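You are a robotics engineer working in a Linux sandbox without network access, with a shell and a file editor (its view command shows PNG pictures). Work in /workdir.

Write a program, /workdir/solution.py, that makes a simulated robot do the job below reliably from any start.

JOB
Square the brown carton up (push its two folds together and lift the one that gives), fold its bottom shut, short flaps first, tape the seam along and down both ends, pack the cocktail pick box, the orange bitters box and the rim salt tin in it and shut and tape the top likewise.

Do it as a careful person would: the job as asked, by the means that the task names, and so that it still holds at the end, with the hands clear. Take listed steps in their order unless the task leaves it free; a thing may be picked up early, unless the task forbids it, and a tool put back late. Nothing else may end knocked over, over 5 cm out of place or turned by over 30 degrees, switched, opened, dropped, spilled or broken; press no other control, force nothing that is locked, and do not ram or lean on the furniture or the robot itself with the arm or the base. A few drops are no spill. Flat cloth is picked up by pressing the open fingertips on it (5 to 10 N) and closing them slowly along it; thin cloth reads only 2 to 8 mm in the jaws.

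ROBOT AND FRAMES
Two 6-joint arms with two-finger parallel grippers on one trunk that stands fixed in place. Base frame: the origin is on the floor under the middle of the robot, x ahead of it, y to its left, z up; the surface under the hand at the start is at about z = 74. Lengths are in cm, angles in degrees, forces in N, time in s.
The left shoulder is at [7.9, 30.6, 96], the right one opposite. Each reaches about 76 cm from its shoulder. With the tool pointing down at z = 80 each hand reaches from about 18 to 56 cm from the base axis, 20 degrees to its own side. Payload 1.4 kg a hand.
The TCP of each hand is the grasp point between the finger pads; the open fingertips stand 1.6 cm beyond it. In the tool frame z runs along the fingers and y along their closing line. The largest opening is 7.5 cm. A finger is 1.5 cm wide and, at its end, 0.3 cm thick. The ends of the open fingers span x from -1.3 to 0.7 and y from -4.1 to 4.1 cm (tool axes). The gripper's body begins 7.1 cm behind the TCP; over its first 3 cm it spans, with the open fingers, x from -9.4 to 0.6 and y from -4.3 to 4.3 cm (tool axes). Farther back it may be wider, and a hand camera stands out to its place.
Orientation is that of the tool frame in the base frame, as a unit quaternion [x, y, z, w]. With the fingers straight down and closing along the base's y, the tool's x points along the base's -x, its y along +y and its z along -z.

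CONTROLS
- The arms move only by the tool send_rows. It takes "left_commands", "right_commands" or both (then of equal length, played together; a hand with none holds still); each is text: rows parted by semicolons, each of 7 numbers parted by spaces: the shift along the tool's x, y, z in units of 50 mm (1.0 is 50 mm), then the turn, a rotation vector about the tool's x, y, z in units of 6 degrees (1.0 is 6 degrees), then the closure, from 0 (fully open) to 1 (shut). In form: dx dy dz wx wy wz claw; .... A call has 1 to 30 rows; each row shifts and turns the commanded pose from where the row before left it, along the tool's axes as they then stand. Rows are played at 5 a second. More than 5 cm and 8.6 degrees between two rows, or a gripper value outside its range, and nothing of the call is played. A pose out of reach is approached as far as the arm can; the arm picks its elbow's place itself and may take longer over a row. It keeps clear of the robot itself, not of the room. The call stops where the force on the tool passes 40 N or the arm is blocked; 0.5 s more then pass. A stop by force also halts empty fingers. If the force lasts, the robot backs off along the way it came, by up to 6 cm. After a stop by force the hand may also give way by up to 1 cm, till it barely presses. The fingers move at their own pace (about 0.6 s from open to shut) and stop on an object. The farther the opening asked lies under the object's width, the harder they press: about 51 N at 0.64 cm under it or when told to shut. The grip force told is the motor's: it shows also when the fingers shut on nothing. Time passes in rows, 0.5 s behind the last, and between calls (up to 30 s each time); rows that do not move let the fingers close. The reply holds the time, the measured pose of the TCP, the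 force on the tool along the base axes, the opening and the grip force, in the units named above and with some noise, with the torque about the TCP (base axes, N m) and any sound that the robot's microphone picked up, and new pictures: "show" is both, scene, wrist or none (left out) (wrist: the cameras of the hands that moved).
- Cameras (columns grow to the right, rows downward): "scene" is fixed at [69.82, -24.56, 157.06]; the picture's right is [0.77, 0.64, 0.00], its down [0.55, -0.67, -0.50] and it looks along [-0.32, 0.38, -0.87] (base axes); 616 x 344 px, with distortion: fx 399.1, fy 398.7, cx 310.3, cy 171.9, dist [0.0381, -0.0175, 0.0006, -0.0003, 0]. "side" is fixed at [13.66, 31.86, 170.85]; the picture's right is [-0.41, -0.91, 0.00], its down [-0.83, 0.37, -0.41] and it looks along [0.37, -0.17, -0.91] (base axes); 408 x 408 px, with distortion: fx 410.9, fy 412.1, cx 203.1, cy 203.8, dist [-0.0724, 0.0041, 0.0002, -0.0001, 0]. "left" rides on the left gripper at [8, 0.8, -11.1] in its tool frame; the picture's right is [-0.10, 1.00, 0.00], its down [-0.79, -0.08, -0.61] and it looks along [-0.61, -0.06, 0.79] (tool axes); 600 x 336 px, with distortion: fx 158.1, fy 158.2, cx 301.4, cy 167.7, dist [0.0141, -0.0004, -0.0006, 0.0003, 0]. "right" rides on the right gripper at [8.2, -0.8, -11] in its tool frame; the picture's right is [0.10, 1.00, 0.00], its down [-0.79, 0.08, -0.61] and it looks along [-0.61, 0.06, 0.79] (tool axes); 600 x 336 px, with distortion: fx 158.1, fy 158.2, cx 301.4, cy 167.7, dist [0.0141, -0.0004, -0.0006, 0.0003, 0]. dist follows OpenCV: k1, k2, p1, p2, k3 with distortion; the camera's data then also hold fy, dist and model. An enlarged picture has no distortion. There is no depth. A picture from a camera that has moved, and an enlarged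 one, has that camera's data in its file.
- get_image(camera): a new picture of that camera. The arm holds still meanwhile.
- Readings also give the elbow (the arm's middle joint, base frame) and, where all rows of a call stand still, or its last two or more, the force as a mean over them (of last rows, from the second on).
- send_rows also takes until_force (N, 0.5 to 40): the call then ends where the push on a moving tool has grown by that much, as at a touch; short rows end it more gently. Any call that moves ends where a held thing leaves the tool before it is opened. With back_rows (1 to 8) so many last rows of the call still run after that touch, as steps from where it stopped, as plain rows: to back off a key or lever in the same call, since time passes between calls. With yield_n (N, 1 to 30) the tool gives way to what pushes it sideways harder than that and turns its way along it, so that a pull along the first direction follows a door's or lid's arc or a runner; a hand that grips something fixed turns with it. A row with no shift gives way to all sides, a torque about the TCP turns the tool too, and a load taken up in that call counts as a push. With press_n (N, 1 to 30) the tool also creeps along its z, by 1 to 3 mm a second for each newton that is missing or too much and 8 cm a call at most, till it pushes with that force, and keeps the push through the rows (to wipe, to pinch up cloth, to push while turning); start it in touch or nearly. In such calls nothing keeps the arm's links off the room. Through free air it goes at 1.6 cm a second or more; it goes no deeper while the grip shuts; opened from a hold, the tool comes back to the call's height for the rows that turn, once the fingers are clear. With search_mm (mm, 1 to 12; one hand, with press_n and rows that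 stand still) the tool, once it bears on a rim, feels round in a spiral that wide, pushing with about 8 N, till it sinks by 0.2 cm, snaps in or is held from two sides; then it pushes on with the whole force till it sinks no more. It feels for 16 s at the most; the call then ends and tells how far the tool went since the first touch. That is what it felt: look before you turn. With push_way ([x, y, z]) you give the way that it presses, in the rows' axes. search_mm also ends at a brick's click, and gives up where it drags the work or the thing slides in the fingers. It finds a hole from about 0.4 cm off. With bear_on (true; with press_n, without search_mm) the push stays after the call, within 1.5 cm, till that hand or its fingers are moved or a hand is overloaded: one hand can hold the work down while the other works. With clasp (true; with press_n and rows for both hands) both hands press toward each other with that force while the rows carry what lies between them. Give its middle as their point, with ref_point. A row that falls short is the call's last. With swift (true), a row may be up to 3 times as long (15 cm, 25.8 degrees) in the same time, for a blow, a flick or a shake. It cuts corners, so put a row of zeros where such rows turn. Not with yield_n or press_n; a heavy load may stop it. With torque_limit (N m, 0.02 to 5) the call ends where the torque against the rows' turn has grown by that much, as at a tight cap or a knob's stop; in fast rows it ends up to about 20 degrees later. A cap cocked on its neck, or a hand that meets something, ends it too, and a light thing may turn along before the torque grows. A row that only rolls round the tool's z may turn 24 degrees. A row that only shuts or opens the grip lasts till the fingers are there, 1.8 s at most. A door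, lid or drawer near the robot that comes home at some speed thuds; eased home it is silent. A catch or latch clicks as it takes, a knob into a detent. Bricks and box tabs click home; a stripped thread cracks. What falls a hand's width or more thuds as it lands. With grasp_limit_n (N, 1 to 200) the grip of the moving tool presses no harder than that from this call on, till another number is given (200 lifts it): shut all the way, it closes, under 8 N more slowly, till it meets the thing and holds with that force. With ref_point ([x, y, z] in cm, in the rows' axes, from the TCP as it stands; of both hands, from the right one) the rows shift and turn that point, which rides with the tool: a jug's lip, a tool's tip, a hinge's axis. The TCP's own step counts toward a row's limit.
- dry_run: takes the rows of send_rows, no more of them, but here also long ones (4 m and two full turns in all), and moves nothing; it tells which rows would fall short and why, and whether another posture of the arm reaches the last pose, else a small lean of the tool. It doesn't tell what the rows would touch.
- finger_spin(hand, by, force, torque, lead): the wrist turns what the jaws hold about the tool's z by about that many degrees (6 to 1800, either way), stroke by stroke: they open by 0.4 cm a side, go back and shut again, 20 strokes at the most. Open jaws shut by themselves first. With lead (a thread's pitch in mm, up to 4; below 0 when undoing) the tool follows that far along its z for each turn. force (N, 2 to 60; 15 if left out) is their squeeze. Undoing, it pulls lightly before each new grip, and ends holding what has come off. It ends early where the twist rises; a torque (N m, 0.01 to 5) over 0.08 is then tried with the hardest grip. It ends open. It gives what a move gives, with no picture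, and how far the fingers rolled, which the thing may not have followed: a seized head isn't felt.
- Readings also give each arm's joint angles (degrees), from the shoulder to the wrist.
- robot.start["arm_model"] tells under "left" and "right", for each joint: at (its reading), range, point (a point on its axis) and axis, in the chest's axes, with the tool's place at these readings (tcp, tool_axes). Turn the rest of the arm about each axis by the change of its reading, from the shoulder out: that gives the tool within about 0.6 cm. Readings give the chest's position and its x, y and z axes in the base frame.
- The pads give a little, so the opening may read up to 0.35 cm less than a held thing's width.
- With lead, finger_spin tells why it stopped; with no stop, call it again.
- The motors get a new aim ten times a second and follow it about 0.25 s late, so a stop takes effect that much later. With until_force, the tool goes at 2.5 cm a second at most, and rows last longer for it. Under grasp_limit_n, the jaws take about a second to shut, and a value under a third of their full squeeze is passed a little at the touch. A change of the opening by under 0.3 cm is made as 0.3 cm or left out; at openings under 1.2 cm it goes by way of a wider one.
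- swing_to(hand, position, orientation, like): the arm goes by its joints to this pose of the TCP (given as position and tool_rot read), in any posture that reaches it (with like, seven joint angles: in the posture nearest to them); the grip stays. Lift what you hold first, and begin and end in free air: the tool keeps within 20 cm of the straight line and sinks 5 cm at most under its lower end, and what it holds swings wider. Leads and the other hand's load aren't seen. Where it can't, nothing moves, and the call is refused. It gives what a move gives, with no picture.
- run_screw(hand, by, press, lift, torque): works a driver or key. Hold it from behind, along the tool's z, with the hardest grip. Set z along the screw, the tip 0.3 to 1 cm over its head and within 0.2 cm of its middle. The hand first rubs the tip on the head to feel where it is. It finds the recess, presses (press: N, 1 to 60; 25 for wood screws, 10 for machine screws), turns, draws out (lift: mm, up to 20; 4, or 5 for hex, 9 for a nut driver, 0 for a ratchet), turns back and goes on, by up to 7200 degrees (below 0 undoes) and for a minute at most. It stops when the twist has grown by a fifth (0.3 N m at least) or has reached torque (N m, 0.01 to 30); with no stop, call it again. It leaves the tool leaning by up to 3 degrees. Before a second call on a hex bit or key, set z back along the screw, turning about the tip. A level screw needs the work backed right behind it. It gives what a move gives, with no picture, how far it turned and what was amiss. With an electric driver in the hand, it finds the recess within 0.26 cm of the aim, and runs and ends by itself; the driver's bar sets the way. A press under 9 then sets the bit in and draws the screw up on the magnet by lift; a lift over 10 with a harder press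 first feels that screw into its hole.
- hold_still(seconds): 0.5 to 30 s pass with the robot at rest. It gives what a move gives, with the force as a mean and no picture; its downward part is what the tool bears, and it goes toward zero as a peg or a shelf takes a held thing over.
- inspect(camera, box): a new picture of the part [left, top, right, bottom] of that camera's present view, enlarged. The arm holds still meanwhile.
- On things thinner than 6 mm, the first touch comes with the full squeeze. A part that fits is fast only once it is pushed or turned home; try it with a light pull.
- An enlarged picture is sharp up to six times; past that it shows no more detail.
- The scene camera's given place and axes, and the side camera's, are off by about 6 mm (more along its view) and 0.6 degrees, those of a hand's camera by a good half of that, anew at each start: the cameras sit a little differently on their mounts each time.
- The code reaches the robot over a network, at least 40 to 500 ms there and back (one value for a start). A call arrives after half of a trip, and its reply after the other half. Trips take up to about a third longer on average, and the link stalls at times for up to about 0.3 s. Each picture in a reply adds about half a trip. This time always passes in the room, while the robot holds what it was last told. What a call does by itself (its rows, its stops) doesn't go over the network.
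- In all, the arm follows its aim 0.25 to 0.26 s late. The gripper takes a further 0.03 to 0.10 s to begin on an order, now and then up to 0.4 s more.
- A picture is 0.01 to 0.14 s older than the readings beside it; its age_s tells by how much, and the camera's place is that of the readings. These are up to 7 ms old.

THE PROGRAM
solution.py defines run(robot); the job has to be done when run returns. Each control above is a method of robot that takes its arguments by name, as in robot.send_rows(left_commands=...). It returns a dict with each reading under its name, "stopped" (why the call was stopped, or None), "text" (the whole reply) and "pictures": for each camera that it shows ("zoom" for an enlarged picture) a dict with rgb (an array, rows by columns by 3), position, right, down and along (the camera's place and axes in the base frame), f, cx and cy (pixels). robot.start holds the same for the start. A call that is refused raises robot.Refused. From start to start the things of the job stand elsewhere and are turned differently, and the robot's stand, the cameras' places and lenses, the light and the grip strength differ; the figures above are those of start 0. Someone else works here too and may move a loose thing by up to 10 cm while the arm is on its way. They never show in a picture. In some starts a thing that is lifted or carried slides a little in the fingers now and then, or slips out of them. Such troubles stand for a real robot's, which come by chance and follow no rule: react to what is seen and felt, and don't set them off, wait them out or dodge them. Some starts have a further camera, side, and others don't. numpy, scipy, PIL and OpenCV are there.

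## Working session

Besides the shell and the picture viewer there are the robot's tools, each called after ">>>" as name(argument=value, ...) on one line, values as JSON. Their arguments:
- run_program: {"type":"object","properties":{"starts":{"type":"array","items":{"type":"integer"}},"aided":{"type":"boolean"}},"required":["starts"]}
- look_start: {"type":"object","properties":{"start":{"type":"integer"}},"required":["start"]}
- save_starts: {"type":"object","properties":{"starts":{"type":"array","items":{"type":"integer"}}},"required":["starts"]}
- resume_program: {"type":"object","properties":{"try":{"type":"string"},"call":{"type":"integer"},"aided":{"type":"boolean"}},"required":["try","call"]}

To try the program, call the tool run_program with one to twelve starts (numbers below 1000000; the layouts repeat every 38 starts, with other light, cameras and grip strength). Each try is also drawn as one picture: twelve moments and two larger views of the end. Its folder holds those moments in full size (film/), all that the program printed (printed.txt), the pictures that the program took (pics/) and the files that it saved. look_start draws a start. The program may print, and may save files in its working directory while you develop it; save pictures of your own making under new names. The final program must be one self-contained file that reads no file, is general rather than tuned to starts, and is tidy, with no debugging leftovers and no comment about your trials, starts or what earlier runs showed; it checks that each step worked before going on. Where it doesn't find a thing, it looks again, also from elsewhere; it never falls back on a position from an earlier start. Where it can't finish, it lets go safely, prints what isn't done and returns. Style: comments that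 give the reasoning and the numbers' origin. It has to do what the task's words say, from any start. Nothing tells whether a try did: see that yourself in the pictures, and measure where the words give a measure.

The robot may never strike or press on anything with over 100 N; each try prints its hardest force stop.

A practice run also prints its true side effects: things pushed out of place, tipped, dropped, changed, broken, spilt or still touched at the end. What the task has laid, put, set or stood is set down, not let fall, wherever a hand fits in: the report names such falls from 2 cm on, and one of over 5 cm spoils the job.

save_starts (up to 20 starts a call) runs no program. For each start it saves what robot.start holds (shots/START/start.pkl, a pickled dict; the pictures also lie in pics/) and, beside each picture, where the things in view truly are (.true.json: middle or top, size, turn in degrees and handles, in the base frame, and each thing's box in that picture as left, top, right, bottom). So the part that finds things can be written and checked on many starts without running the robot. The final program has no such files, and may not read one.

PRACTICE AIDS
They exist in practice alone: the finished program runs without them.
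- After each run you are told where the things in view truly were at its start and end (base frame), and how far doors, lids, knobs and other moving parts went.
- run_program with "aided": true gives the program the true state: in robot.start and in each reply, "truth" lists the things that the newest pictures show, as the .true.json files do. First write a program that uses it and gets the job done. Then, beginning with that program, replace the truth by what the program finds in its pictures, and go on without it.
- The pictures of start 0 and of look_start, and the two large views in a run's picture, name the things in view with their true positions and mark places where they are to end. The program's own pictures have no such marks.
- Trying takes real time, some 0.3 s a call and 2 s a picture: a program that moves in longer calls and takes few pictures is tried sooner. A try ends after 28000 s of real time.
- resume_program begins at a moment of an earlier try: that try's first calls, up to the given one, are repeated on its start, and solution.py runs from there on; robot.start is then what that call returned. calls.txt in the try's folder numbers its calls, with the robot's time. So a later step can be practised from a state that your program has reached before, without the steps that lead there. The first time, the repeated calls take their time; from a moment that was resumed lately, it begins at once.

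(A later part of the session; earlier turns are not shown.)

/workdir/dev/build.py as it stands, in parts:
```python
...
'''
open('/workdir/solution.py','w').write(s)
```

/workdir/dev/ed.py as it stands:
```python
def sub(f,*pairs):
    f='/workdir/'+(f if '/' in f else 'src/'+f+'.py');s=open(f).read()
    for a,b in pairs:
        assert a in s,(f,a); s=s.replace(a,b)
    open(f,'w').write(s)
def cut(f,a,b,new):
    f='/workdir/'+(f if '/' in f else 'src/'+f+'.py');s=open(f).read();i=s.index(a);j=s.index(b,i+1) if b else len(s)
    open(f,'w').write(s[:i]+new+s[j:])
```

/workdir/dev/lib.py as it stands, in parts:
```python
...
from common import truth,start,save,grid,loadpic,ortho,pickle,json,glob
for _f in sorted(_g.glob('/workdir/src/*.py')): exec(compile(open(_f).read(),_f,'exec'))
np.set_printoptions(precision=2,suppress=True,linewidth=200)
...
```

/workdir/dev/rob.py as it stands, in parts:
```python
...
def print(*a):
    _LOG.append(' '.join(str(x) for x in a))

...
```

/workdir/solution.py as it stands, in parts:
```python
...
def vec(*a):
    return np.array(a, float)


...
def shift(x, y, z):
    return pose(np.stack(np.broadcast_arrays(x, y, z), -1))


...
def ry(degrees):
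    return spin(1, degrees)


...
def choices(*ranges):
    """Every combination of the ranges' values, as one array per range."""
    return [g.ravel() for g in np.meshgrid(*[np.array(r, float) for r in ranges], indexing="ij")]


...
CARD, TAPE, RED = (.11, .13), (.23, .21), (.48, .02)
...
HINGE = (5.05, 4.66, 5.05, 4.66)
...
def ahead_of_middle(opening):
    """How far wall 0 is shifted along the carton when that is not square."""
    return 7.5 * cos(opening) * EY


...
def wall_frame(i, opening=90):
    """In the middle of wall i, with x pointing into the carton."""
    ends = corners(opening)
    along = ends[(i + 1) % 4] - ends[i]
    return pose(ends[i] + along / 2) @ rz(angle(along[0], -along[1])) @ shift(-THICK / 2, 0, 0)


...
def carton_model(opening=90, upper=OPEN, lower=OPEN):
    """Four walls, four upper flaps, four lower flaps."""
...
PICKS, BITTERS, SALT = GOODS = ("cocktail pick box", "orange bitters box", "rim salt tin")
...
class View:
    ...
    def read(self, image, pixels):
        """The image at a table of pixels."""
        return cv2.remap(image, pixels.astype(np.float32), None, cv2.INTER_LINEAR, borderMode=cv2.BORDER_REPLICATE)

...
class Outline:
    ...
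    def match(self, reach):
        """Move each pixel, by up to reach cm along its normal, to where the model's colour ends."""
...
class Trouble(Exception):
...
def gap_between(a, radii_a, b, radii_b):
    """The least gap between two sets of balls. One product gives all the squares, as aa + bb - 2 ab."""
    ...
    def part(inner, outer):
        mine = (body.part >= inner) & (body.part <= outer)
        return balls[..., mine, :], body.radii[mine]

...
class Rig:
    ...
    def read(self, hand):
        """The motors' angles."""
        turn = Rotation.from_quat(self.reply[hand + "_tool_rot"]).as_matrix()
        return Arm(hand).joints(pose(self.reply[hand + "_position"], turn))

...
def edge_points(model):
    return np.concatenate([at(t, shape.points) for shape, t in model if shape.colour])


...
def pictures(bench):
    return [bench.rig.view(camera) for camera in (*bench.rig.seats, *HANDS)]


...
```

```bash
cd /workdir; cp -r src dev/src_103; grep -n -B2 -A1 "note(" src/*.py | cut -c1-170 | grep -v "^--$" | sed 's/^src\/[a-z]_//' | head -220; head -20 src/a_geometry.py; python3 -c "import pyflakes" 
```

```text
rig.py-47-            self.doubtful.discard(hand)
rig.py-48-        if hand in self.doubtful:
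rig.py:49:            note('mend', hand, place(miss), rotvec(miss))
rig.py-50-            self.command[hand] = self.command[hand] + self.posture(hand) - self.aim[hand]
bench.py-228-            yield
bench.py-229-        except Blocked as reason:
bench.py:230:            note('BLOCKED', reason, ctruth())
bench.py-231-            self.snagged(plans)
bench.py-260-        for step in np.arange(len(plans[0].tools))[part]:
bench.py-261-            self.play(plans, [step], rest=0)
bench.py:262:            note('follow', step, *[vec(norm(self.lag(plan, step)), norm(plan.extra_force)) for plan in plans], ctruth())
bench.py-263-            for plan in plans:
survey.py-153-        if name not in bench.poses:
survey.py-154-            t, share = find(MODELS[name], views, middle + (BOARD + RESTS[name]) * EZ, 62, TURNS[name], bench.solids())
survey.py:155:            note(name, share)
survey.py-156-            if share > .3:
survey.py-174-        for flat in guesses(FLAT, views, vec(35, 0, TABLE), 45, range(-80, 81, 8), count=2):
survey.py-175-            confirmed = sum(bool(aligned(view, flat)) for view in views)
survey.py:176:            note('flat', place(flat), heading(flat), confirmed)
survey.py-177-            views = [view.settle(rig.arms, rig.seats) for view in views]
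carton.py-52-            try_out(**state | dict(frame=found))
carton.py-53-    share, frame, folds = max(results, key=first)
carton.py:54:    note('look', vec(*map(first, results)) * 10, (place(frame) - place(bench.poses[CARTON]))[:2], folds['opening'], folds['upper'][list(flaps)], cerr(f
carton.py-55-    if share < .35:
carton.py-146-        if not plans:
carton.py-147-            raise Trouble(f"the hands cannot get at the carton to {what}")
carton.py:148:        note(what, merit, [plan.hand for plan in plans])
carton.py-149-        bench.ready(*plans)
carton.py-232-        bench.play(plans, STEPS[:3], speed=3)
carton.py-233-        ease(bench, plans)
carton.py:234:        note(ctruth())
carton.py-235-        bench.play(plans, STEPS[3:-3], speed=7)
carton.py:236:        note(ctruth())
carton.py-237-        bench.play(plans, STEPS[-3:-2], speed=4)
carton.py-290-    judges = [functools.partial(forgiving, planner), lambda goal: carrying(goal, goal)[0] + .2]
carton.py-291-    goal, better = best_spot(bench, judges, np.arange(-90, 91, 10), .7)
carton.py:292:    note('position', merit, better, goal is not None and (place(goal)[:2], round(heading(goal, 1)), round(heading(frame, 1))))
carton.py-293-    return frame if goal is None or better < merit + .1 else goal
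square.py-95-    for plan in plans:
square.py-96-        error = lowest(bench.rig.tool(plan.hand), TIP + TIP_CORNERS) + bench.rig.force(plan.hand)[2] / 200 - TABLE  # the links give
square.py:97:        note('felt', plan.hand, error, bench.rig.reply[plan.hand + '_ft_force'])
square.py-98-        if abs(error) > .9:
square.py-159-        bench.draw_back()
square.py-160-        found, _ = find(model, pictures(bench), place(goal), 5, heading(between(t, goal, 4)), bench.solids(*GIFTS))
square.py:161:        note('board', place(found) - place(home), heading(found) - heading(home), terr(GIFT_BOARD, found))
square.py-162-        bench.poses.update({name: found @ inv(t) @ bench.poses[name] for name in GIFTS})
square.py-171-        judges = [lambda goal: squeezing(bench, goal)[0], lambda goal: dragging(bench, frame, goal)[0] + .2]
square.py-172-        goal, better = best_spot(bench, judges, np.arange(-50, 51, 10), .85, .2)
square.py:173:        note('slide', merit, better, place(frame), goal is not None and (place(goal), wrap(heading(goal, 1) - heading(frame, 1))))
square.py-174-        if max(merit, better) < .75 and GIFT_BOARD not in bench.homes:
square.py-192-
square.py-193-    x, share, _ = fit(model, (1, 2, 2, 5, 4, 4, 8), pictures(bench), bench.solids(CARTON), (2.5, 1.5, .8, .4, .3))
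square.py:194:    note('opened', opening, share, x, ctruth())
square.py-195-    return share > .4 and norm(x[3:] - (0, 0, 0, 5)) < 10  # the tips press it 5 degrees beyond their aim
square.py-209-        else:
square.py-210-            bench.rig.robot.hold_still(seconds=seconds)  # the creases set with time
square.py:211:            note(ctruth())
square.py-212-            bench.play(plans, STEPS[-RELEASE:], speed=7)
fold.py-130-        lag = bench.follow(plans, STEPS[2:-LETTING_GO])
fold.py-131-        bench.rig.robot.hold_still(seconds=7)  # the crease sets with time
fold.py:132:        note(ctruth())
fold.py-133-        doubt = -.05 if lag < 2.2 else doubt  # a finger that was held back may have slipped off
handle.py-42-                        for base in (BOARD, 0)]
handle.py-43-        share, t = max(results, key=first)
handle.py:44:        note('locate', name, share, len(results), terr(name, t))
handle.py-45-        if share > .35:
handle.py-100-        if not plans:
handle.py-101-            raise Trouble(f"the hands cannot get at the {name}")
handle.py:102:        note('take', name, merit, plans[0].hand)
handle.py-103-        bench.ready(plans[0])
handle.py-154-        bench.rig.move({plan.hand: bench.postures(plan)}, 2.5, until_force=12)
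handle.py-155-    except Blocked:
handle.py:156:        note('touched down', bench.lag(plan, -1), bench.rig.force(plan.hand))
handle.py-157-        if norm(bench.lag(plan, -1)) > 4:
handle.py-213-    t = bench.poses[name]
handle.py-214-    goal, better = best_of(resting_places(bench, name), judges_of_place(bench, name, planner), .7)
handle.py:215:    note('fetch', name, better, goal is not None and (place(goal) - place(t), heading(goal) - heading(t)))
handle.py-216-    if goal is None or better < planner(t)[0] + .1:
tape.py-85-        gun.extra_force = urge * (gun.frames[0] @ SEAM)[:3, :3] @ way
tape.py-86-        bench.play(plans, STEPS[step - (not urge):step + 1], speed=4)
tape.py:87:        note('edge', urge, bench.lag(gun, step))
tape.py-88-        if bench.lag(gun, step)[2] * (way[2] - way[0]) < .8:
tape.py-95-    view, hub = bench.rig.view(RIGHT), bench.rig.tool(RIGHT) @ bench.held[RIGHT][1] @ HUB
tape.py-96-    redness = view.read(view.chroma, view.project(at(hub, ground((0, 0), 27, 0)[:28] / 5))) @ (1, -1)
tape.py:97:    note('hub', (redness > .28).sum(1).max() / 5)
tape.py-98-    return (redness > .28).sum(1).max() / 5 < 6.5
tape.py-111-        gun.extra_force = urge * (gun.frames[0] @ SEAM)[:3, 0]
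tape.py-112-        bench.play(plans, STEPS[NEAR_EDGE + 1:], speed=4)
tape.py:113:        note('on top', urge, bench.lag(gun, -1))
tape.py-114-        if bench.lag(gun, -1)[2] < 1.5:
tape.py-115-            break
tape.py-116-    ran = [on_wall, has_run(bench) and norm(bench.lag(gun, -1)) < 3 + urge / 2]
tape.py:117:    note(ran, bench.lag(gun, -1), ctruth())
tape.py-118-    if not all(ran):
tape.py-134-        bench.play(plans, STEPS[FAR_EDGE + 1:-CUTTING], speed=4)
tape.py-135-    except Trouble as reason:
tape.py:136:        note('UNHELD', reason)
tape.py-137-        plans = [gun]
tape.py-141-        round_edge(bench, plans, FAR_EDGE, EX)
tape.py-142-    whole = has_run(bench)
tape.py:143:    note(whole, bench.lag(gun, -CUTTING - 1), ctruth())
tape.py-144-    with contextlib.suppress(Blocked):  # the robot may leave out the last bit, where the arms are closest
tape.py-192-            ratios = strength[:, :2] / np.ma.median(strength[:, 2:], (1, 2), keepdims=True)
tape.py-193-            if ratios.count() > len(along):
tape.py:194:                note('tape ratio', float(np.ma.median(ratios)), *[view.camera for view in some])
tape.py-195-                return np.ma.median(ratios) > 1.2
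tape.py:196:    note('tape unseen')
tape.py-197-    return True
pack.py-76-    bench.play([plan], STEPS[::-1], 7)
pack.py-77-    _, share, count = fit(lambda x: moved(slid(t, x), MODELS[name]), (2, 2, 10), look(bench), bench.solids(name))
pack.py:78:    note('packed', name, share, count, terr(name, t))
pack.py-79-    if count > 30 and share < .2:  # mostly, the walls hide much of it
job.py-26-            return None
job.py-27-        except (Trouble, bench.rig.robot.Refused) as reason:
job.py:28:            note('MISHAP', repr(reason), where())
job.py-29-            mishap = reason
import contextlib
import copy
import functools
import itertools
import re

import cv2
import numpy as np
from scipy.spatial.transform import Rotation

# ---------------------------------------------------------------- geometry
# Poses are 4 x 4 matrices (or stacks of them), in cm and degrees.

EX, EY, EZ = np.eye(3)
TABLE = 74.0
LEFT, RIGHT = HANDS = ("left", "right")
OTHER = {LEFT: RIGHT, RIGHT: LEFT}


def first(items):Traceback (most recent call last):
  File "<string>", line 1, in <module>
    import pyflakes
ModuleNotFoundError: No module named 'pyflakes'
```

```bash
cd /workdir/dev; cat > head.txt <<'E'
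"""Square a flat carton up, fold and tape its bottom, pack three things in it, and fold and tape its top.

Things are found by fitting the edges of solid models to the pictures. The same pictures tell how the arms and
cameras truly sit, which differs from their readings by some degrees. Each piece of handwork is a Stroke: a family of
tool paths in the frame of the thing worked on, of which the one with the most room and the best posture is played.
After each piece the program looks again, and the next piece starts from what it has seen.

Sizes of the things are those of the job's carton, goods and tape gun. Forces and clearances are explained where they stand.
"""
E
cat > final.py <<'E'
import glob,re,ast
s=open('/workdir/dev/head.txt').read()+''.join(open(f).read() for f in sorted(glob.glob('/workdir/src/*.py')))
s=''.join(l for l in s.splitlines(True) if not re.match(r'\s*note\(',l))
t=ast.parse(s)
L=s.splitlines(True)
for f in ast.walk(t):
    if isinstance(f,ast.FunctionDef):
        loads={n.id for n in ast.walk(f) if isinstance(n,ast.Name) and isinstance(n.ctx,ast.Load)}
        for n in ast.walk(f):
            if isinstance(n,ast.ExceptHandler) and n.name and n.name not in loads:
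                L[n.lineno-1]=L[n.lineno-1].replace(' as '+n.name,''); print('fixed',L[n.lineno-1].strip())
            if isinstance(n,ast.Name) and isinstance(n.ctx,ast.Store) and n.id not in loads and n.id!='_':
                l=L[n.lineno-1]; L[n.lineno-1]=l[:n.col_offset]+'_'+l[n.end_col_offset:]; print('unused',f.name,n.id,'->',L[n.lineno-1].strip())
s=''.join(L); t=ast.parse(s)
names=[n.id for n in ast.walk(t) if isinstance(n,ast.Name) and isinstance(n.ctx,ast.Load)]+[n.attr for n in ast.walk(t) if isinstance(n,ast.Attribute) and isinstance(n.ctx,ast.Load)]
for n in ast.walk(t):
    if isinstance(n,(ast.FunctionDef,ast.ClassDef)) and n.name not in names and not n.name.startswith('__'): print('never used',n.name)
for n in t.body:
    if isinstance(n,ast.Assign):
        for m in ast.walk(n):
            if isinstance(m,ast.Name) and isinstance(m.ctx,ast.Store) and m.id not in names: print('never used',m.id)
import builtins,symtable
top=symtable.symtable(s,'s','exec'); defined={x.get_name() for x in top.get_symbols() if x.is_assigned() or x.is_imported() or x.is_namespace()}
def walk(tb):
    for x in tb.get_symbols():
        if x.is_global() and x.is_referenced() and x.get_name() not in defined and not hasattr(builtins,x.get_name()): print('UNDEFINED',tb.get_name(),x.get_name())
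    for c in tb.get_children(): walk(c)
walk(top)
print(len(L),'lines; longer than 140:',sum(len(l)>141 for l in L),'max',max(map(len,L)))
open('/workdir/solution.py','w').write(s)
E
python3 final.py; cd ..; python3 -c "
import time; t=time.time(); import solution; print(time.time()-t)"; rm -rf __pycache__; grep -n "print\|open(\|pickle\|truth" solution.py; awk 'length>140{print FILENAME":"FNR": "$0}' src/*.py
```

```text
unused begin merit -> _, plans = planner(frame)
unused reach_for merit -> _, plans = planner(t)
fixed except Trouble:
fixed except Blocked:
never used flap_frame
never used run
never used TAPE
never used PAINT
2673 lines; longer than 140: 3 max 210
0.4922974109649658
2061:def footprint(bench, name, poses):
2070:    on_board = footprint(bench, name, t)[2] < .1
2240:    foot, radii, off_boards = footprint(bench, name, poses)
2670:            print(f"Stopped: {mishap}. Not done: " + "; ".join(what for what, _ in JOB[done:]))
src/e_paths.py:27:     return np.minimum.reduce([(gaps(far, TRUNK + SHOULDER[OTHER[body.arm.hand]]) - radii).min(-1) - .4, gap_between(*part(0, 1), *part(3, 8)) - 1.6,
src/i_carton.py:54:     note('look', vec(*map(first, results)) * 10, (place(frame) - place(bench.poses[CARTON]))[:2], folds['opening'], folds['upper'][list(flaps)], cerr(frame, folds['opening']))
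src/j_square.py:12: SWEEP = np.concatenate([edge_points(carton_model(opening)[4:])[::2] - ahead_of_middle(opening) for opening in (20, 35, 60, 90)])  # where the flaps pass
src/n_pack.py:25:     grasps, way, yaw, lean, drop, entry = choices(np.flatnonzero((tools[:, 0, 2] < 0) & (tools[:, 1, 2] == 0)), ways, yaws, vec(-6, 0, 6) + {PICKS: 21, BITTERS: 8, SALT: 11}[name], (1, 1.5), range(0, 360, 60))
```

```bash
cd /workdir; cat src/c_things.py; sed -n 20,32p src/e_paths.py; sed -n 15,36p src/n_pack.py; grep -n "flap_frame\|\bTAPE\b\|PAINT" src/*.py dev/hook.py dev/lib.py dev/t21.py dev/V | cut -c1-140
```

```text
# ---------------------------------------------------------------- the things
# A model is a list of (shape, pose). Colours are chromaticities as View computes them.

CARD, TAPE, RED = (.11, .13), (.23, .21), (.48, .02)
ORANGE, BLUE, GREEN, PAINT = (.3, .21), (-.07, -.17), (-.18, .09), (-.03, -.11)


class Shape:
    """A box, or with round_=True an upright cylinder, given by its half sizes."""

    def __init__(self, half, colour=None, round_=False):
        self.half, self.colour, self.round = vec(*half), colour, round_
        if colour is None:
            return
        if round_:
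            a = np.arange(0, 360, 15)
            ring = np.stack([cos(a), sin(a), 0 * a], 1) * self.half
        else:
            ring = np.array([(1, 1, 0), (-1, 1, 0), (-1, -1, 0), (1, -1, 0)]) * self.half
        ahead, up = np.roll(ring, -1, 0), EZ * self.half
        sides = unit(np.cross(ahead - ring, EZ))
        samples = []
        for i, (a, b, side) in enumerate(zip(ring, ahead, sides)):
            for start, end, face in ((a + up, b + up, EZ), (a - up, b - up, -EZ),
                                     (a - up, a + up, sides[i - 1])):
                count = round(norm(end - start) / .75)
                samples += [(start + (end - start) * (k + .5) / count, unit(end - start), side, face)
                            for k in range(count)]
        # Points along the edges, the edge's direction there, and the normals of its two faces.
        self.points, self.ways, self.face_a, self.face_b = np.array(samples).transpose(1, 0, 2)

    def distance(self, p):
        """How far outside it the points are, which are given as three rows."""
        d = np.abs(p) - np.float32(self.half[:, None])
        if self.round:
            d = np.stack([np.sqrt(p[0] ** 2 + p[1] ** 2) - float(self.half[0]), d[2]])
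        return np.sqrt((np.maximum(d, 0) ** 2).sum(0)) + np.minimum(d.max(0), 0)

    def hit(self, eye, rays):
        """How far along each ray it is entered (inf if missed)."""
        with np.errstate(divide="ignore", invalid="ignore"):
            a, b = (-self.half - eye) / rays, (self.half - eye) / rays
            enter, leave = np.minimum(a, b), np.maximum(a, b)
            if self.round:
                square = dot(rays[:, :2], rays[:, :2])
                middle = -(rays[:, :2] @ eye[:2]) / square
                chord = np.sqrt(middle ** 2 - (eye[:2] @ eye[:2] - self.half[0] ** 2) / square)
                enter[:, 0], leave[:, 0] = middle - chord, middle + chord
            enter, leave = enter.max(1), leave.min(1)
            return np.where((enter < leave) & (enter > 0), enter, np.inf)


def moved(t, model):
    return [(shape, t @ local) for shape, local in model]


def gaps(points, model):
    """How far each point is from the model. Beyond 11 cm that does not matter."""
    rows = np.ascontiguousarray(points.reshape(-1, 3).T, np.float32)
    nearest = np.full(rows.shape[1], 99, np.float32)
    for begun in range(0, len(nearest), 8000):
        some, part = rows[:, begun:begun + 8000], nearest[begun:begun + 8000]
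        middle, half = (some.max(1) + some.min(1)) / 2, np.ptp(some, 1) / 2
        for shape, t in model:
            t = np.float32(t)
            if (np.abs((middle - place(t)) @ t[:3, :3]) - half @ np.abs(t[:3, :3]) - shape.half).max() < 11:
                np.minimum(part, shape.distance(t[:3, :3].T @ (some - t[:3, 3:])), out=part)
    return nearest.reshape(points.shape[:-1])


# The carton: 21 x 15 inside, card 0.35 thick. Its frame lies in its middle when it is square,
# x across, y along its length and z toward the end that is being shut. The four walls are
# numbered counter-clockwise from the one at -x, so that the even ones are the long ones.
THICK, FLAP = .35, 7.66
HINGE = (5.05, 4.66, 5.05, 4.66)
WALLS = [Shape((THICK / 2, w, h), CARD) for w, h in zip((10.5, 7.5) * 2, HINGE)]
FLAPS = [Shape((THICK / 2, w, FLAP / 2), CARD) for w in (10.25, 7.2) * 2]
OPEN, SHUT = (0, 0, 0, 0), (90, 90, 90, 90)


def ahead_of_middle(opening):
    """How far wall 0 is shifted along the carton when that is not square."""
    return 7.5 * cos(opening) * EY


def corners(opening):
    """The inner corners, when the fold between walls 0 and 3 has opened by that angle."""
    a, b, across = vec(-7.5, 10.5, 0), vec(-7.5, -10.5, 0), 15 * vec(sin(opening), -cos(opening), 0)
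    return np.array([a, b, b + across, a + across]) + ahead_of_middle(opening)


def wall_frame(i, opening=90):
    """In the middle of wall i, with x pointing into the carton."""
    ends = corners(opening)
    along = ends[(i + 1) % 4] - ends[i]
    return pose(ends[i] + along / 2) @ rz(angle(along[0], -along[1])) @ shift(-THICK / 2, 0, 0)


def flap_frame(i, fold, opening=90):
    """In the middle of upper flap i's hinge, with z toward its free edge."""
    return wall_frame(i, opening) @ shift(0, 0, HINGE[i]) @ ry(fold)


def carton_model(opening=90, upper=OPEN, lower=OPEN):
    """Four walls, four upper flaps, four lower flaps."""
    walls = [wall_frame(i, opening) for i in range(4)]
    model = list(zip(WALLS, walls))
    for sign, folds in ((1, upper), (-1, lower)):
        model += [(FLAPS[i], walls[i] @ pose(sign * HINGE[i] * EZ) @ ry(sign * folds[i]) @ pose(sign * FLAP / 2 * EZ))
                  for i in range(4)]
    return model


LYING = shift(0, 0, 7.5 + THICK) @ ry(-90)  # from the table under wall 0 to the carton's frame

# The tape gun as it lies on its side: x toward its nose, y toward the side of its blade.
ROLLER, ROLLER_RADIUS, HANDLE_Y = vec(14.05, -5.2, 0), 1.2, -1.7
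HUB = shift(3.3, .75, 2.45)
GUN = [(Shape((6, 1.05, 1.4), RED), shift(-9.3, HANDLE_Y, 0)), (Shape((3.7, 3.7, .05), RED, True), HUB),
       (Shape((5.5, 5.5, 2.6), round_=True), shift(3.3, .75, -.25)),
       (Shape((ROLLER_RADIUS, ROLLER_RADIUS, 2.7), round_=True), pose(ROLLER)),
       (Shape((4, 1.9, 2.7)), shift(9.7, -2.1, 0) @ rz(-35))]
CARTON, TAPE_GUN, GUN_BOARD, GIFT_BOARD, LEAFLET = "carton", "tape gun", "tape gun board", "gift board", "leaflet"
PICKS, BITTERS, SALT = GOODS = ("cocktail pick box", "orange bitters box", "rim salt tin")
GIFTS, BOARD = (GIFT_BOARD, *GOODS), .9
MODELS = {
    TAPE_GUN: GUN,
    GUN_BOARD: [(Shape((17, 8, BOARD / 2), CARD), pose())],
    GIFT_BOARD: [(Shape((8, 14, BOARD / 2), CARD), pose())],
    LEAFLET: [(Shape((.5, 22, 14.1)), shift(9.65 + 4.4 * side, 0, 13.2) @ ry(-20 * side)) for side in (-1, 1)],
    PICKS: [(Shape((6, 2.25, 1.1), BLUE), pose())],
    BITTERS: [(Shape((5.5, 2, 2), ORANGE), pose())],
    SALT: [(Shape((2.9, 2.9, .5), round_=True), shift(0, 0, 1.35)), (Shape((2.72, 2.72, 1.35), GREEN, True), shift(0, 0, -.55)),
           (Shape((2.35, 2.35, .05), GREEN, True), shift(0, 0, 1.85))],
}
BALLS = {
    TAPE_GUN: np.array([(3.3 + 3 * cos(a), .75 + 3 * sin(a), -.2, 2.9) for a in range(0, 360, 45)]
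                       + beads((-14, HANDLE_Y, 0, 1.7), (-4, HANDLE_Y, 0, 1.7), 4) + [(9.5, -2, 0, 2.7), (13, -4.3, 0, 2.5)]),
    PICKS: np.array([(x, y, 0, 1.3) for x in np.linspace(-4.8, 4.8, 5) for y in (-1.1, 1.1)]),
    BITTERS: np.array(beads((-3.6, 0, 0, 2.2), (3.6, 0, 0, 2.2), 4)),
    SALT: np.array([(cos(a), sin(a), 0, 2) for a in range(0, 360, 90)]),
}
WIDTHS = {TAPE_GUN: 2.2, PICKS: 4.5, BITTERS: 4, SALT: 5.5}
RESTS = {TAPE_GUN: 2.9, PICKS: 1.1, BITTERS: 2, SALT: 1.9}  # height of a thing's middle over its base
PERIODS = {TAPE_GUN: 360, PICKS: 180, BITTERS: 180, SALT: 20}  # after this turn it is as before
TURNS = {TAPE_GUN: range(0, 360, 10), PICKS: range(0, 180, 12), BITTERS: range(0, 180, 12), SALT: [0]}
# The beam that carries the arms and the mast on it.
TRUNK = [(Shape((12, 43, 3)), shift(4, 0, 82.4)), (Shape((6, 6, 45), round_=True), shift(-4.5, 0, 130))]
SHOULDER = {hand: [(Shape((5.3, 5.3, 9), round_=True), pose(MOUNT[hand] - EZ))] for hand in HANDS}
TABLE_TOP = [(Shape((150, 150, 10)), shift(0, 0, TABLE - 10))]
CEILING = [(Shape((150, 150, 10)), shift(0, 0, 150))]  # lamps hang above 140 cm
FLAT = moved(LYING, carton_model(2))


def beyond(direction, distance):
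    """All that lies farther than the distance in that direction, as a part of a model."""
    return Shape((50, 200, 100)), rz(direction) @ shift(distance + 50, 0, 100)
def own_gap(body, balls):
    """The room between an arm's far end and the trunk, the other shoulder, its own upper arm and its forearm."""
    def part(inner, outer):
        mine = (body.part >= inner) & (body.part <= outer)
        return balls[..., mine, :], body.radii[mine]

    far, radii = part(2, 8)
    return np.minimum.reduce([(gaps(far, TRUNK + SHOULDER[OTHER[body.arm.hand]]) - radii).min(-1) - .4, gap_between(*part(0, 1), *part(3, 8)) - 1.6,
                              gap_between(*part(2, 2), *part(5, 8)) + 1.5])


def stride(a, b, degrees=2.):
    return np.linspace(a, b, 2 + int(np.abs((b - a) * (1, 1, 1, .6, .6, .5)).max() / degrees))


def packing(bench, name, side):
    """Lower the thing on the middle line, then swing it out to its berth.

    Above the rim the hand may be tilted, since the arm cannot hold it upright so high. The thing
    is let go a little above the floor, which keeps the hand's camera off the rim.
    """
    tools, goal = grasp_tools(name)[0], berth(name, side)
    ways, yaws = ([180], (11, 17, 23)) if name == SALT else ((0, 180), [0])
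    grasps, way, yaw, lean, drop, entry = choices(np.flatnonzero((tools[:, 0, 2] < 0) & (tools[:, 1, 2] == 0)), ways, yaws, vec(-6, 0, 6) + {PICKS: 21, BITTERS: 8, SALT: 11}[name], (1, 1.5), range(0, 360, 60))
    grasps, steps, outward = grasps.astype(int), [], np.sign(goal[0, 3])
    for lift in np.linspace(RIM - FLOOR + 2.5, 0, 12):
        out, high = np.interp(lift, (2.5, 9), (1, 0)), np.interp(lift, (11, 19), (0, 1))
        steps.append(shift(goal[0, 3] * out, goal[1, 3] * (1 - high / 2), goal[2, 3] + lift + drop)
                     @ rz(entry) @ rx(18 * high) @ rz(-entry) @ ry(-outward * out * lean)
                     @ rz(90 + way - outward * out * yaw) @ tools[grasps])
    scene = bench.models[CARTON] + [part for other in GOODS[:GOODS.index(name)] for part in moved(berth(other, side), MODELS[other])]
    return Stroke(table_of(steps), len(steps) * [scene], WIDTHS[name] + .8, touching=0, liking=-drop / 4, grasps=grasps, slack=.3)


def packing_planner(bench):
src/c_things.py:6:CARD, TAPE, RED = (.11, .13), (.23, .21), (.48, .02)
src/c_things.py:7:ORANGE, BLUE, GREEN, PAINT = (.3, .21), (-.07, -.17), (-.18, .09), (-.03, -.11)
src/c_things.py:101:def flap_frame(i, fold, opening=90):
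```

```bash
cd /workdir/dev; grep -l "flap_frame" *.py [A-Z] | tr '\n' ' '; cat > e_tmp.py <<'E'
from ed import *
sub('c_things',
 ('''CARD, TAPE, RED = (.11, .13), (.23, .21), (.48, .02)
ORANGE, BLUE, GREEN, PAINT = (.3, .21), (-.07, -.17), (-.18, .09), (-.03, -.11)''',
  '''CARD, RED, ORANGE, BLUE, GREEN = (.11, .13), (.48, .02), (.3, .21), (-.07, -.17), (-.18, .09)'''),
 ('''def flap_frame(i, fold, opening=90):
    """In the middle of upper flap i's hinge, with z toward its free edge."""
    return wall_frame(i, opening) @ shift(0, 0, HINGE[i]) @ ry(fold)


''',''))
sub('e_paths',(' - .4, gap_between(*part(0, 1)',' - .4,\n                              gap_between(*part(0, 1)'))
sub('j_square',('''SWEEP = np.concatenate([edge_points(carton_model(opening)[4:])[::2] - ahead_of_middle(opening) for opening in (20, 35, 60, 90)])  # where the flaps pass''',
'''# Where the flaps' edges pass as the carton opens.
SWEEP = np.concatenate([edge_points(carton_model(opening)[4:])[::2] - ahead_of_middle(opening) for opening in (20, 35, 60, 90)])'''))
sub('n_pack',('''    grasps, way, yaw, lean, drop, entry = choices(np.flatnonzero((tools[:, 0, 2] < 0) & (tools[:, 1, 2] == 0)), ways, yaws, vec(-6, 0, 6) + {PICKS: 21, BITTERS: 8, SALT: 11}[name], (1, 1.5), range(0, 360, 60))
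''','''    level = np.flatnonzero((tools[:, 0, 2] < 0) & (tools[:, 1, 2] == 0))
    leans = vec(-6, 0, 6) + {PICKS: 21, BITTERS: 8, SALT: 11}[name]
    grasps, way, yaw, lean, drop, entry = choices(level, ways, yaws, leans, (1, 1.5), range(0, 360, 60))
'''))
E
python3 e_tmp.py; python3 final.py; cp ../solution.py final_104.py; python3 -c "
for n in (400,403,406,409,412,415,418,422,425,428,431,434): print(n,n%38,end='; ')"
```

```text
z1.py unused begin merit -> _, plans = planner(frame)
unused reach_for merit -> _, plans = planner(t)
fixed except Trouble:
fixed except Blocked:
never used run
2671 lines; longer than 140: 0 max 141
400 20; 403 23; 406 26; 409 29; 412 32; 415 35; 418 0; 422 4; 425 7; 428 10; 431 13; 434 16; 
```

>>> run_program(starts=[400,403,406,409,412,415,418,422,425,428,431,434])

```text
start 400: the program ran to its end; ended at 1668 s after 776 calls; force stops 0; side effects: none; picture: runs/104_start400/film.png
truly, at the start (base frame, cm): brown carton middle [34.7, 7.5, 74.2], turned -96.0 degrees; cocktail pick box middle [37.5, 37.3, 76.0], turned 148.0 degrees; brown carton inside top [30.2, 8.0, 81.8], turned -96.0 degrees; orange bitters box middle [32.8, 29.7, 76.9], turned 148.0 degrees; rim salt tin middle [42.4, 45.2, 76.8], turned 148.0 degrees; brown carton front bottom flap middle [25.8, 8.4, 74.2], turned to 0.0 degrees (shut 90.0, open 0.0); brown carton left bottom flap middle [26.5, 11.4, 74.8], turned to 0.0 degrees (shut 90.0, open 0.0); brown carton left wall middle [35.0, 10.5, 74.8], turned to 2.0 degrees (shut 90.0, open 0.0); brown carton back bottom flap middle [24.2, -6.5, 75.1], turned to 0.0 degrees (shut 90.0, open 0.0); gift board middle [37.8, 37.7, 74.4], turned 148.0 degrees; brown carton back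 wall middle [33.1, -7.4, 75.1], turned to 178.0 degrees (shut 90.0, open 0.0); brown carton left top flap middle [43.4, 9.6, 74.8], turned to 0.0 degrees (shut 90.0, open 0.0); brown carton front top flap middle [43.5, 6.5, 74.2], turned to 0.0 degrees (shut 90.0, open 0.0); brown carton back top flap middle [41.9, -8.4, 75.1], turned to 0.0 degrees (shut 90.0, open 0.0); red tape gun middle [40.0, -31.1, 77.8], turned -16.0 degrees; tape gun board middle [40.3, -31.5, 74.4], turned -106.0 degrees
truly, at the end (base frame, cm): brown carton middle [41.6, -3.2, 79.2], turned 130.0 degrees; brown carton right top flap middle [43.0, 6.8, 83.9], turned to 90.0 degrees (shut 90.0, open 0.0); brown carton right wall middle [40.7, 9.8, 79.2], turned to 92.0 degrees (shut 90.0, open 0.0); brown carton front top flap middle [44.5, -0.7, 84.3], turned to 90.2 degrees (shut 90.0, open 0.0); brown carton back top flap middle [50.7, 3.9, 84.3], turned to 90.3 degrees (shut 90.0, open 0.0); red tape gun middle [40.4, -31.3, 77.8], turned -16.0 degrees; brown carton left top flap middle [52.2, -3.5, 83.8], turned to 92.3 degrees (shut 90.0, open 0.0); tape gun board middle [40.3, -31.5, 74.4], turned -106.0 degrees; brown carton back wall middle [53.6, 6.4, 79.2], turned to 88.0 degrees (shut 90.0, open 0.0); gift board middle [37.8, 37.7, 74.4], turned 148.0 degrees; brown carton left wall middle [54.5, -6.5, 79.2], turned to 92.0 degrees (shut 90.0, open 0.0)
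truly, parts that move: brown carton front bottom flap turns from 90 (shut) to 0 (open) degrees: 0 at the start, 0 to 90.5 on the way, 90 at the end; brown carton left bottom flap turns from 90 (shut) to 0 (open) degrees: 0 at the start, 0 to 155.4 on the way, 89.7 at the end; brown carton left wall turns from 90 (shut) to 0 (open) degrees: 2 at the start, 2 to 135 on the way, 92 at the end; brown carton back bottom flap turns from 90 (shut) to 0 (open) degrees: 0 at the start, 0 to 90.4 on the way, 90 at the end; brown carton back wall turns from 90 (shut) to 0 (open) degrees: 178 at the start, 45 to 178 on the way, 88 at the end; brown carton left top flap turns from 90 (shut) to 0 (open) degrees: 0 at the start, 0 to 153 on the way, 92.3 at the end; brown carton front top flap turns from 90 (shut) to 0 (open) degrees: 0 at the start, -1.3 to 90.9 on the way, 90.2 at the end; brown carton back top flap turns from 90 (shut) to 0 (open) degrees: 0 at the start, 0 to 90.4 on the way, 90.3 at the end

start 403: the program ran to its end; ended at 1713 s after 656 calls; force stops 0; side effects: none; picture: runs/104_start403/film.png
truly, at the start (base frame, cm): brown carton middle [41.0, 9.5, 74.2], turned -85.0 degrees; cocktail pick box middle [43.4, 42.1, 76.0], turned 176.0 degrees; brown carton inside top [36.6, 9.2, 81.8], turned -85.0 degrees; orange bitters box middle [42.7, 33.1, 76.9], turned 176.0 degrees; rim salt tin middle [44.1, 51.4, 76.8], turned 176.0 degrees; brown carton back bottom flap middle [33.4, -6.1, 75.1], turned to 0.0 degrees (shut 90.0, open 0.0); brown carton front bottom flap middle [32.2, 8.8, 74.2], turned to 0.0 degrees (shut 90.0, open 0.0); brown carton left bottom flap middle [32.3, 11.8, 74.8], turned to 0.0 degrees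 (shut 90.0, open 0.0); brown carton right bottom flap middle [34.1, -9.1, 74.4], turned to -0.0 degrees (shut 90.0, open 0.0); brown carton back wall middle [42.3, -5.4, 75.1], turned to 178.0 degrees (shut 90.0, open 0.0); brown carton left wall middle [40.8, 12.6, 74.8], turned to 2.0 degrees (shut 90.0, open 0.0); brown carton right wall middle [42.6, -8.4, 74.4], turned to 2.0 degrees (shut 90.0, open 0.0); gift board middle [43.4, 42.6, 74.4], turned 176.0 degrees; brown carton back top flap middle [51.2, -4.6, 75.1], turned to 0.0 degrees (shut 90.0, open 0.0); brown carton front top flap middle [49.9, 10.3, 74.2], turned to 0.0 degrees (shut 90.0, open 0.0); brown carton left top flap middle [49.2, 13.3, 74.8], turned to 0.0 degrees (shut 90.0, open 0.0)
truly, at the end (base frame, cm): brown carton middle [47.8, 9.5, 79.2], turned -32.0 degrees; brown carton left top flap middle [38.3, 6.5, 83.9], turned to 90.0 degrees (shut 90.0, open 0.0); brown carton left wall middle [35.0, 8.4, 79.2], turned to 87.5 degrees (shut 90.0, open 0.0); brown carton front top flap middle [45.8, 6.2, 84.3], turned to 90.3 degrees (shut 90.0, open 0.0); brown carton back top flap middle [42.3, -0.7, 84.3], turned to 90.2 degrees (shut 90.0, open 0.0); brown carton back wall middle [40.3, -3.9, 79.2], turned to 92.5 degrees (shut 90.0, open 0.0); brown carton right top flap middle [49.8, -1.0, 83.9], turned to 90.0 degrees (shut 90.0, open 0.0); red tape gun middle [47.9, -27.1, 77.8], turned 2.0 degrees; brown carton right wall middle [53.1, -2.8, 79.2], turned to 87.5 degrees (shut 90.0, open 0.0); tape gun board middle [48.3, -27.5, 74.4], turned -89.0 degrees; gift board middle [43.4, 42.6, 74.4], turned 176.0 degrees
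truly, parts that move: brown carton back bottom flap turns from 90 (shut) to 0 (open) degrees: 0 at the start, 0 to 90.4 on the way, 90 at the end; brown carton front bottom flap turns from 90 (shut) to 0 (open) degrees: 0 at the start, 0 to 90.5 on the way, 90 at the end; brown carton left bottom flap turns from 90 (shut) to 0 (open) degrees: 0 at the start, 0 to 154.9 on the way, 89.7 at the end; brown carton right bottom flap turns from 90 (shut) to 0 (open) degrees: -0 at the start, -0 to 153.4 on the way, 89.7 at the end; brown carton back wall turns from 90 (shut) to 0 (open) degrees: 178 at the start, 45 to 178 on the way, 92.5 at the end; brown carton left wall turns from 90 (shut) to 0 (open) degrees: 2 at the start, 2 to 135 on the way, 87.5 at the end; brown carton right wall turns from 90 (shut) to 0 (open) degrees: 2 at the start, 2 to 135 on the way, 87.5 at the end; brown carton back top flap turns from 90 (shut) to 0 (open) degrees: 0 at the start, -3.1 to 90.3 on the way, 90.2 at the end

start 406: the program ran to its end; ended at 1575 s after 715 calls; force stops 0; side effects: none; picture: runs/104_start406/film.png
truly, at the start (base frame, cm): brown carton middle [29.8, 12.3, 74.2], turned -90.0 degrees; cocktail pick box middle [27.4, 47.6, 76.0], turned 37.0 degrees; brown carton inside top [25.3, 12.3, 81.8], turned -90.0 degrees; orange bitters box middle [22.0, 54.8, 76.9], turned 37.0 degrees; rim salt tin middle [33.0, 40.2, 76.8], turned 37.0 degrees; brown carton back wall middle [29.8, -2.7, 75.1], turned to 178.0 degrees (shut 90.0, open 0.0); brown carton back bottom flap middle [20.9, -2.7, 75.1], turned to 0.0 degrees (shut 90.0, open 0.0); brown carton right wall middle [29.8, -5.7, 74.4], turned to 2.0 degrees (shut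 90.0, open 0.0); gift board middle [27.7, 47.2, 74.4], turned 37.0 degrees; brown carton right bottom flap middle [21.3, -5.7, 74.4], turned to -0.0 degrees (shut 90.0, open 0.0); brown carton front bottom flap middle [20.9, 12.3, 74.2], turned to 0.0 degrees (shut 90.0, open 0.0); brown carton left wall middle [29.8, 15.3, 74.8], turned to 2.0 degrees (shut 90.0, open 0.0); brown carton back top flap middle [38.7, -2.7, 75.1], turned to 0.0 degrees (shut 90.0, open 0.0); brown carton left bottom flap middle [21.3, 15.3, 74.8], turned to 0.0 degrees (shut 90.0, open 0.0); brown carton right top flap middle [38.3, -5.7, 74.4], turned to -0.0 degrees (shut 90.0, open 0.0); brown carton front top flap middle [38.7, 12.3, 74.2], turned to 0.0 degrees (shut 90.0, open 0.0)
truly, at the end (base frame, cm): brown carton middle [47.8, 5.7, 79.2], turned -45.0 degrees; brown carton left top flap middle [37.9, 4.9, 83.9], turned to 90.0 degrees (shut 90.0, open 0.0); brown carton left wall middle [35.0, 7.5, 79.2], turned to 87.5 degrees (shut 90.0, open 0.0); brown carton back top flap middle [40.2, -3.0, 84.3], turned to 90.2 degrees (shut 90.0, open 0.0); brown carton back wall middle [37.5, -5.7, 79.2], turned to 92.5 degrees (shut 90.0, open 0.0); brown carton front top flap middle [45.1, 3.0, 84.3], turned to 90.3 degrees (shut 90.0, open 0.0); red tape gun middle [32.7, -28.5, 77.8], turned 0.0 degrees; brown carton right top flap middle [47.4, -5.0, 83.9], turned to 90.1 degrees (shut 90.0, open 0.0); tape gun board middle [32.8, -29.2, 74.4], turned -90.0 degrees; brown carton right wall middle [50.2, -7.5, 79.2], turned to 87.5 degrees (shut 90.0, open 0.0); gift board middle [27.7, 47.2, 74.4], turned 37.0 degrees
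truly, parts that move: brown carton back wall turns from 90 (shut) to 0 (open) degrees: 178 at the start, 45 to 178 on the way, 92.5 at the end; brown carton back bottom flap turns from 90 (shut) to 0 (open) degrees: 0 at the start, -1.9 to 90.4 on the way, 90 at the end; brown carton right wall turns from 90 (shut) to 0 (open) degrees: 2 at the start, 2 to 135 on the way, 87.5 at the end; brown carton right bottom flap turns from 90 (shut) to 0 (open) degrees: -0 at the start, -0 to 152.4 on the way, 89.7 at the end; brown carton front bottom flap turns from 90 (shut) to 0 (open) degrees: 0 at the start, 0 to 90.4 on the way, 89.9 at the end; brown carton left wall turns from 90 (shut) to 0 (open) degrees: 2 at the start, 2 to 135 on the way, 87.5 at the end; brown carton back top flap turns from 90 (shut) to 0 (open) degrees: 0 at the start, -4.3 to 90.3 on the way, 90.2 at the end; brown carton left bottom flap turns from 90 (shut) to 0 (open) degrees: 0 at the start, 0 to 153.5 on the way, 89.7 at the end

start 409: the program ran to its end; ended at 1679 s after 710 calls; force stops 0; side effects: none; picture: runs/104_start409/film.png
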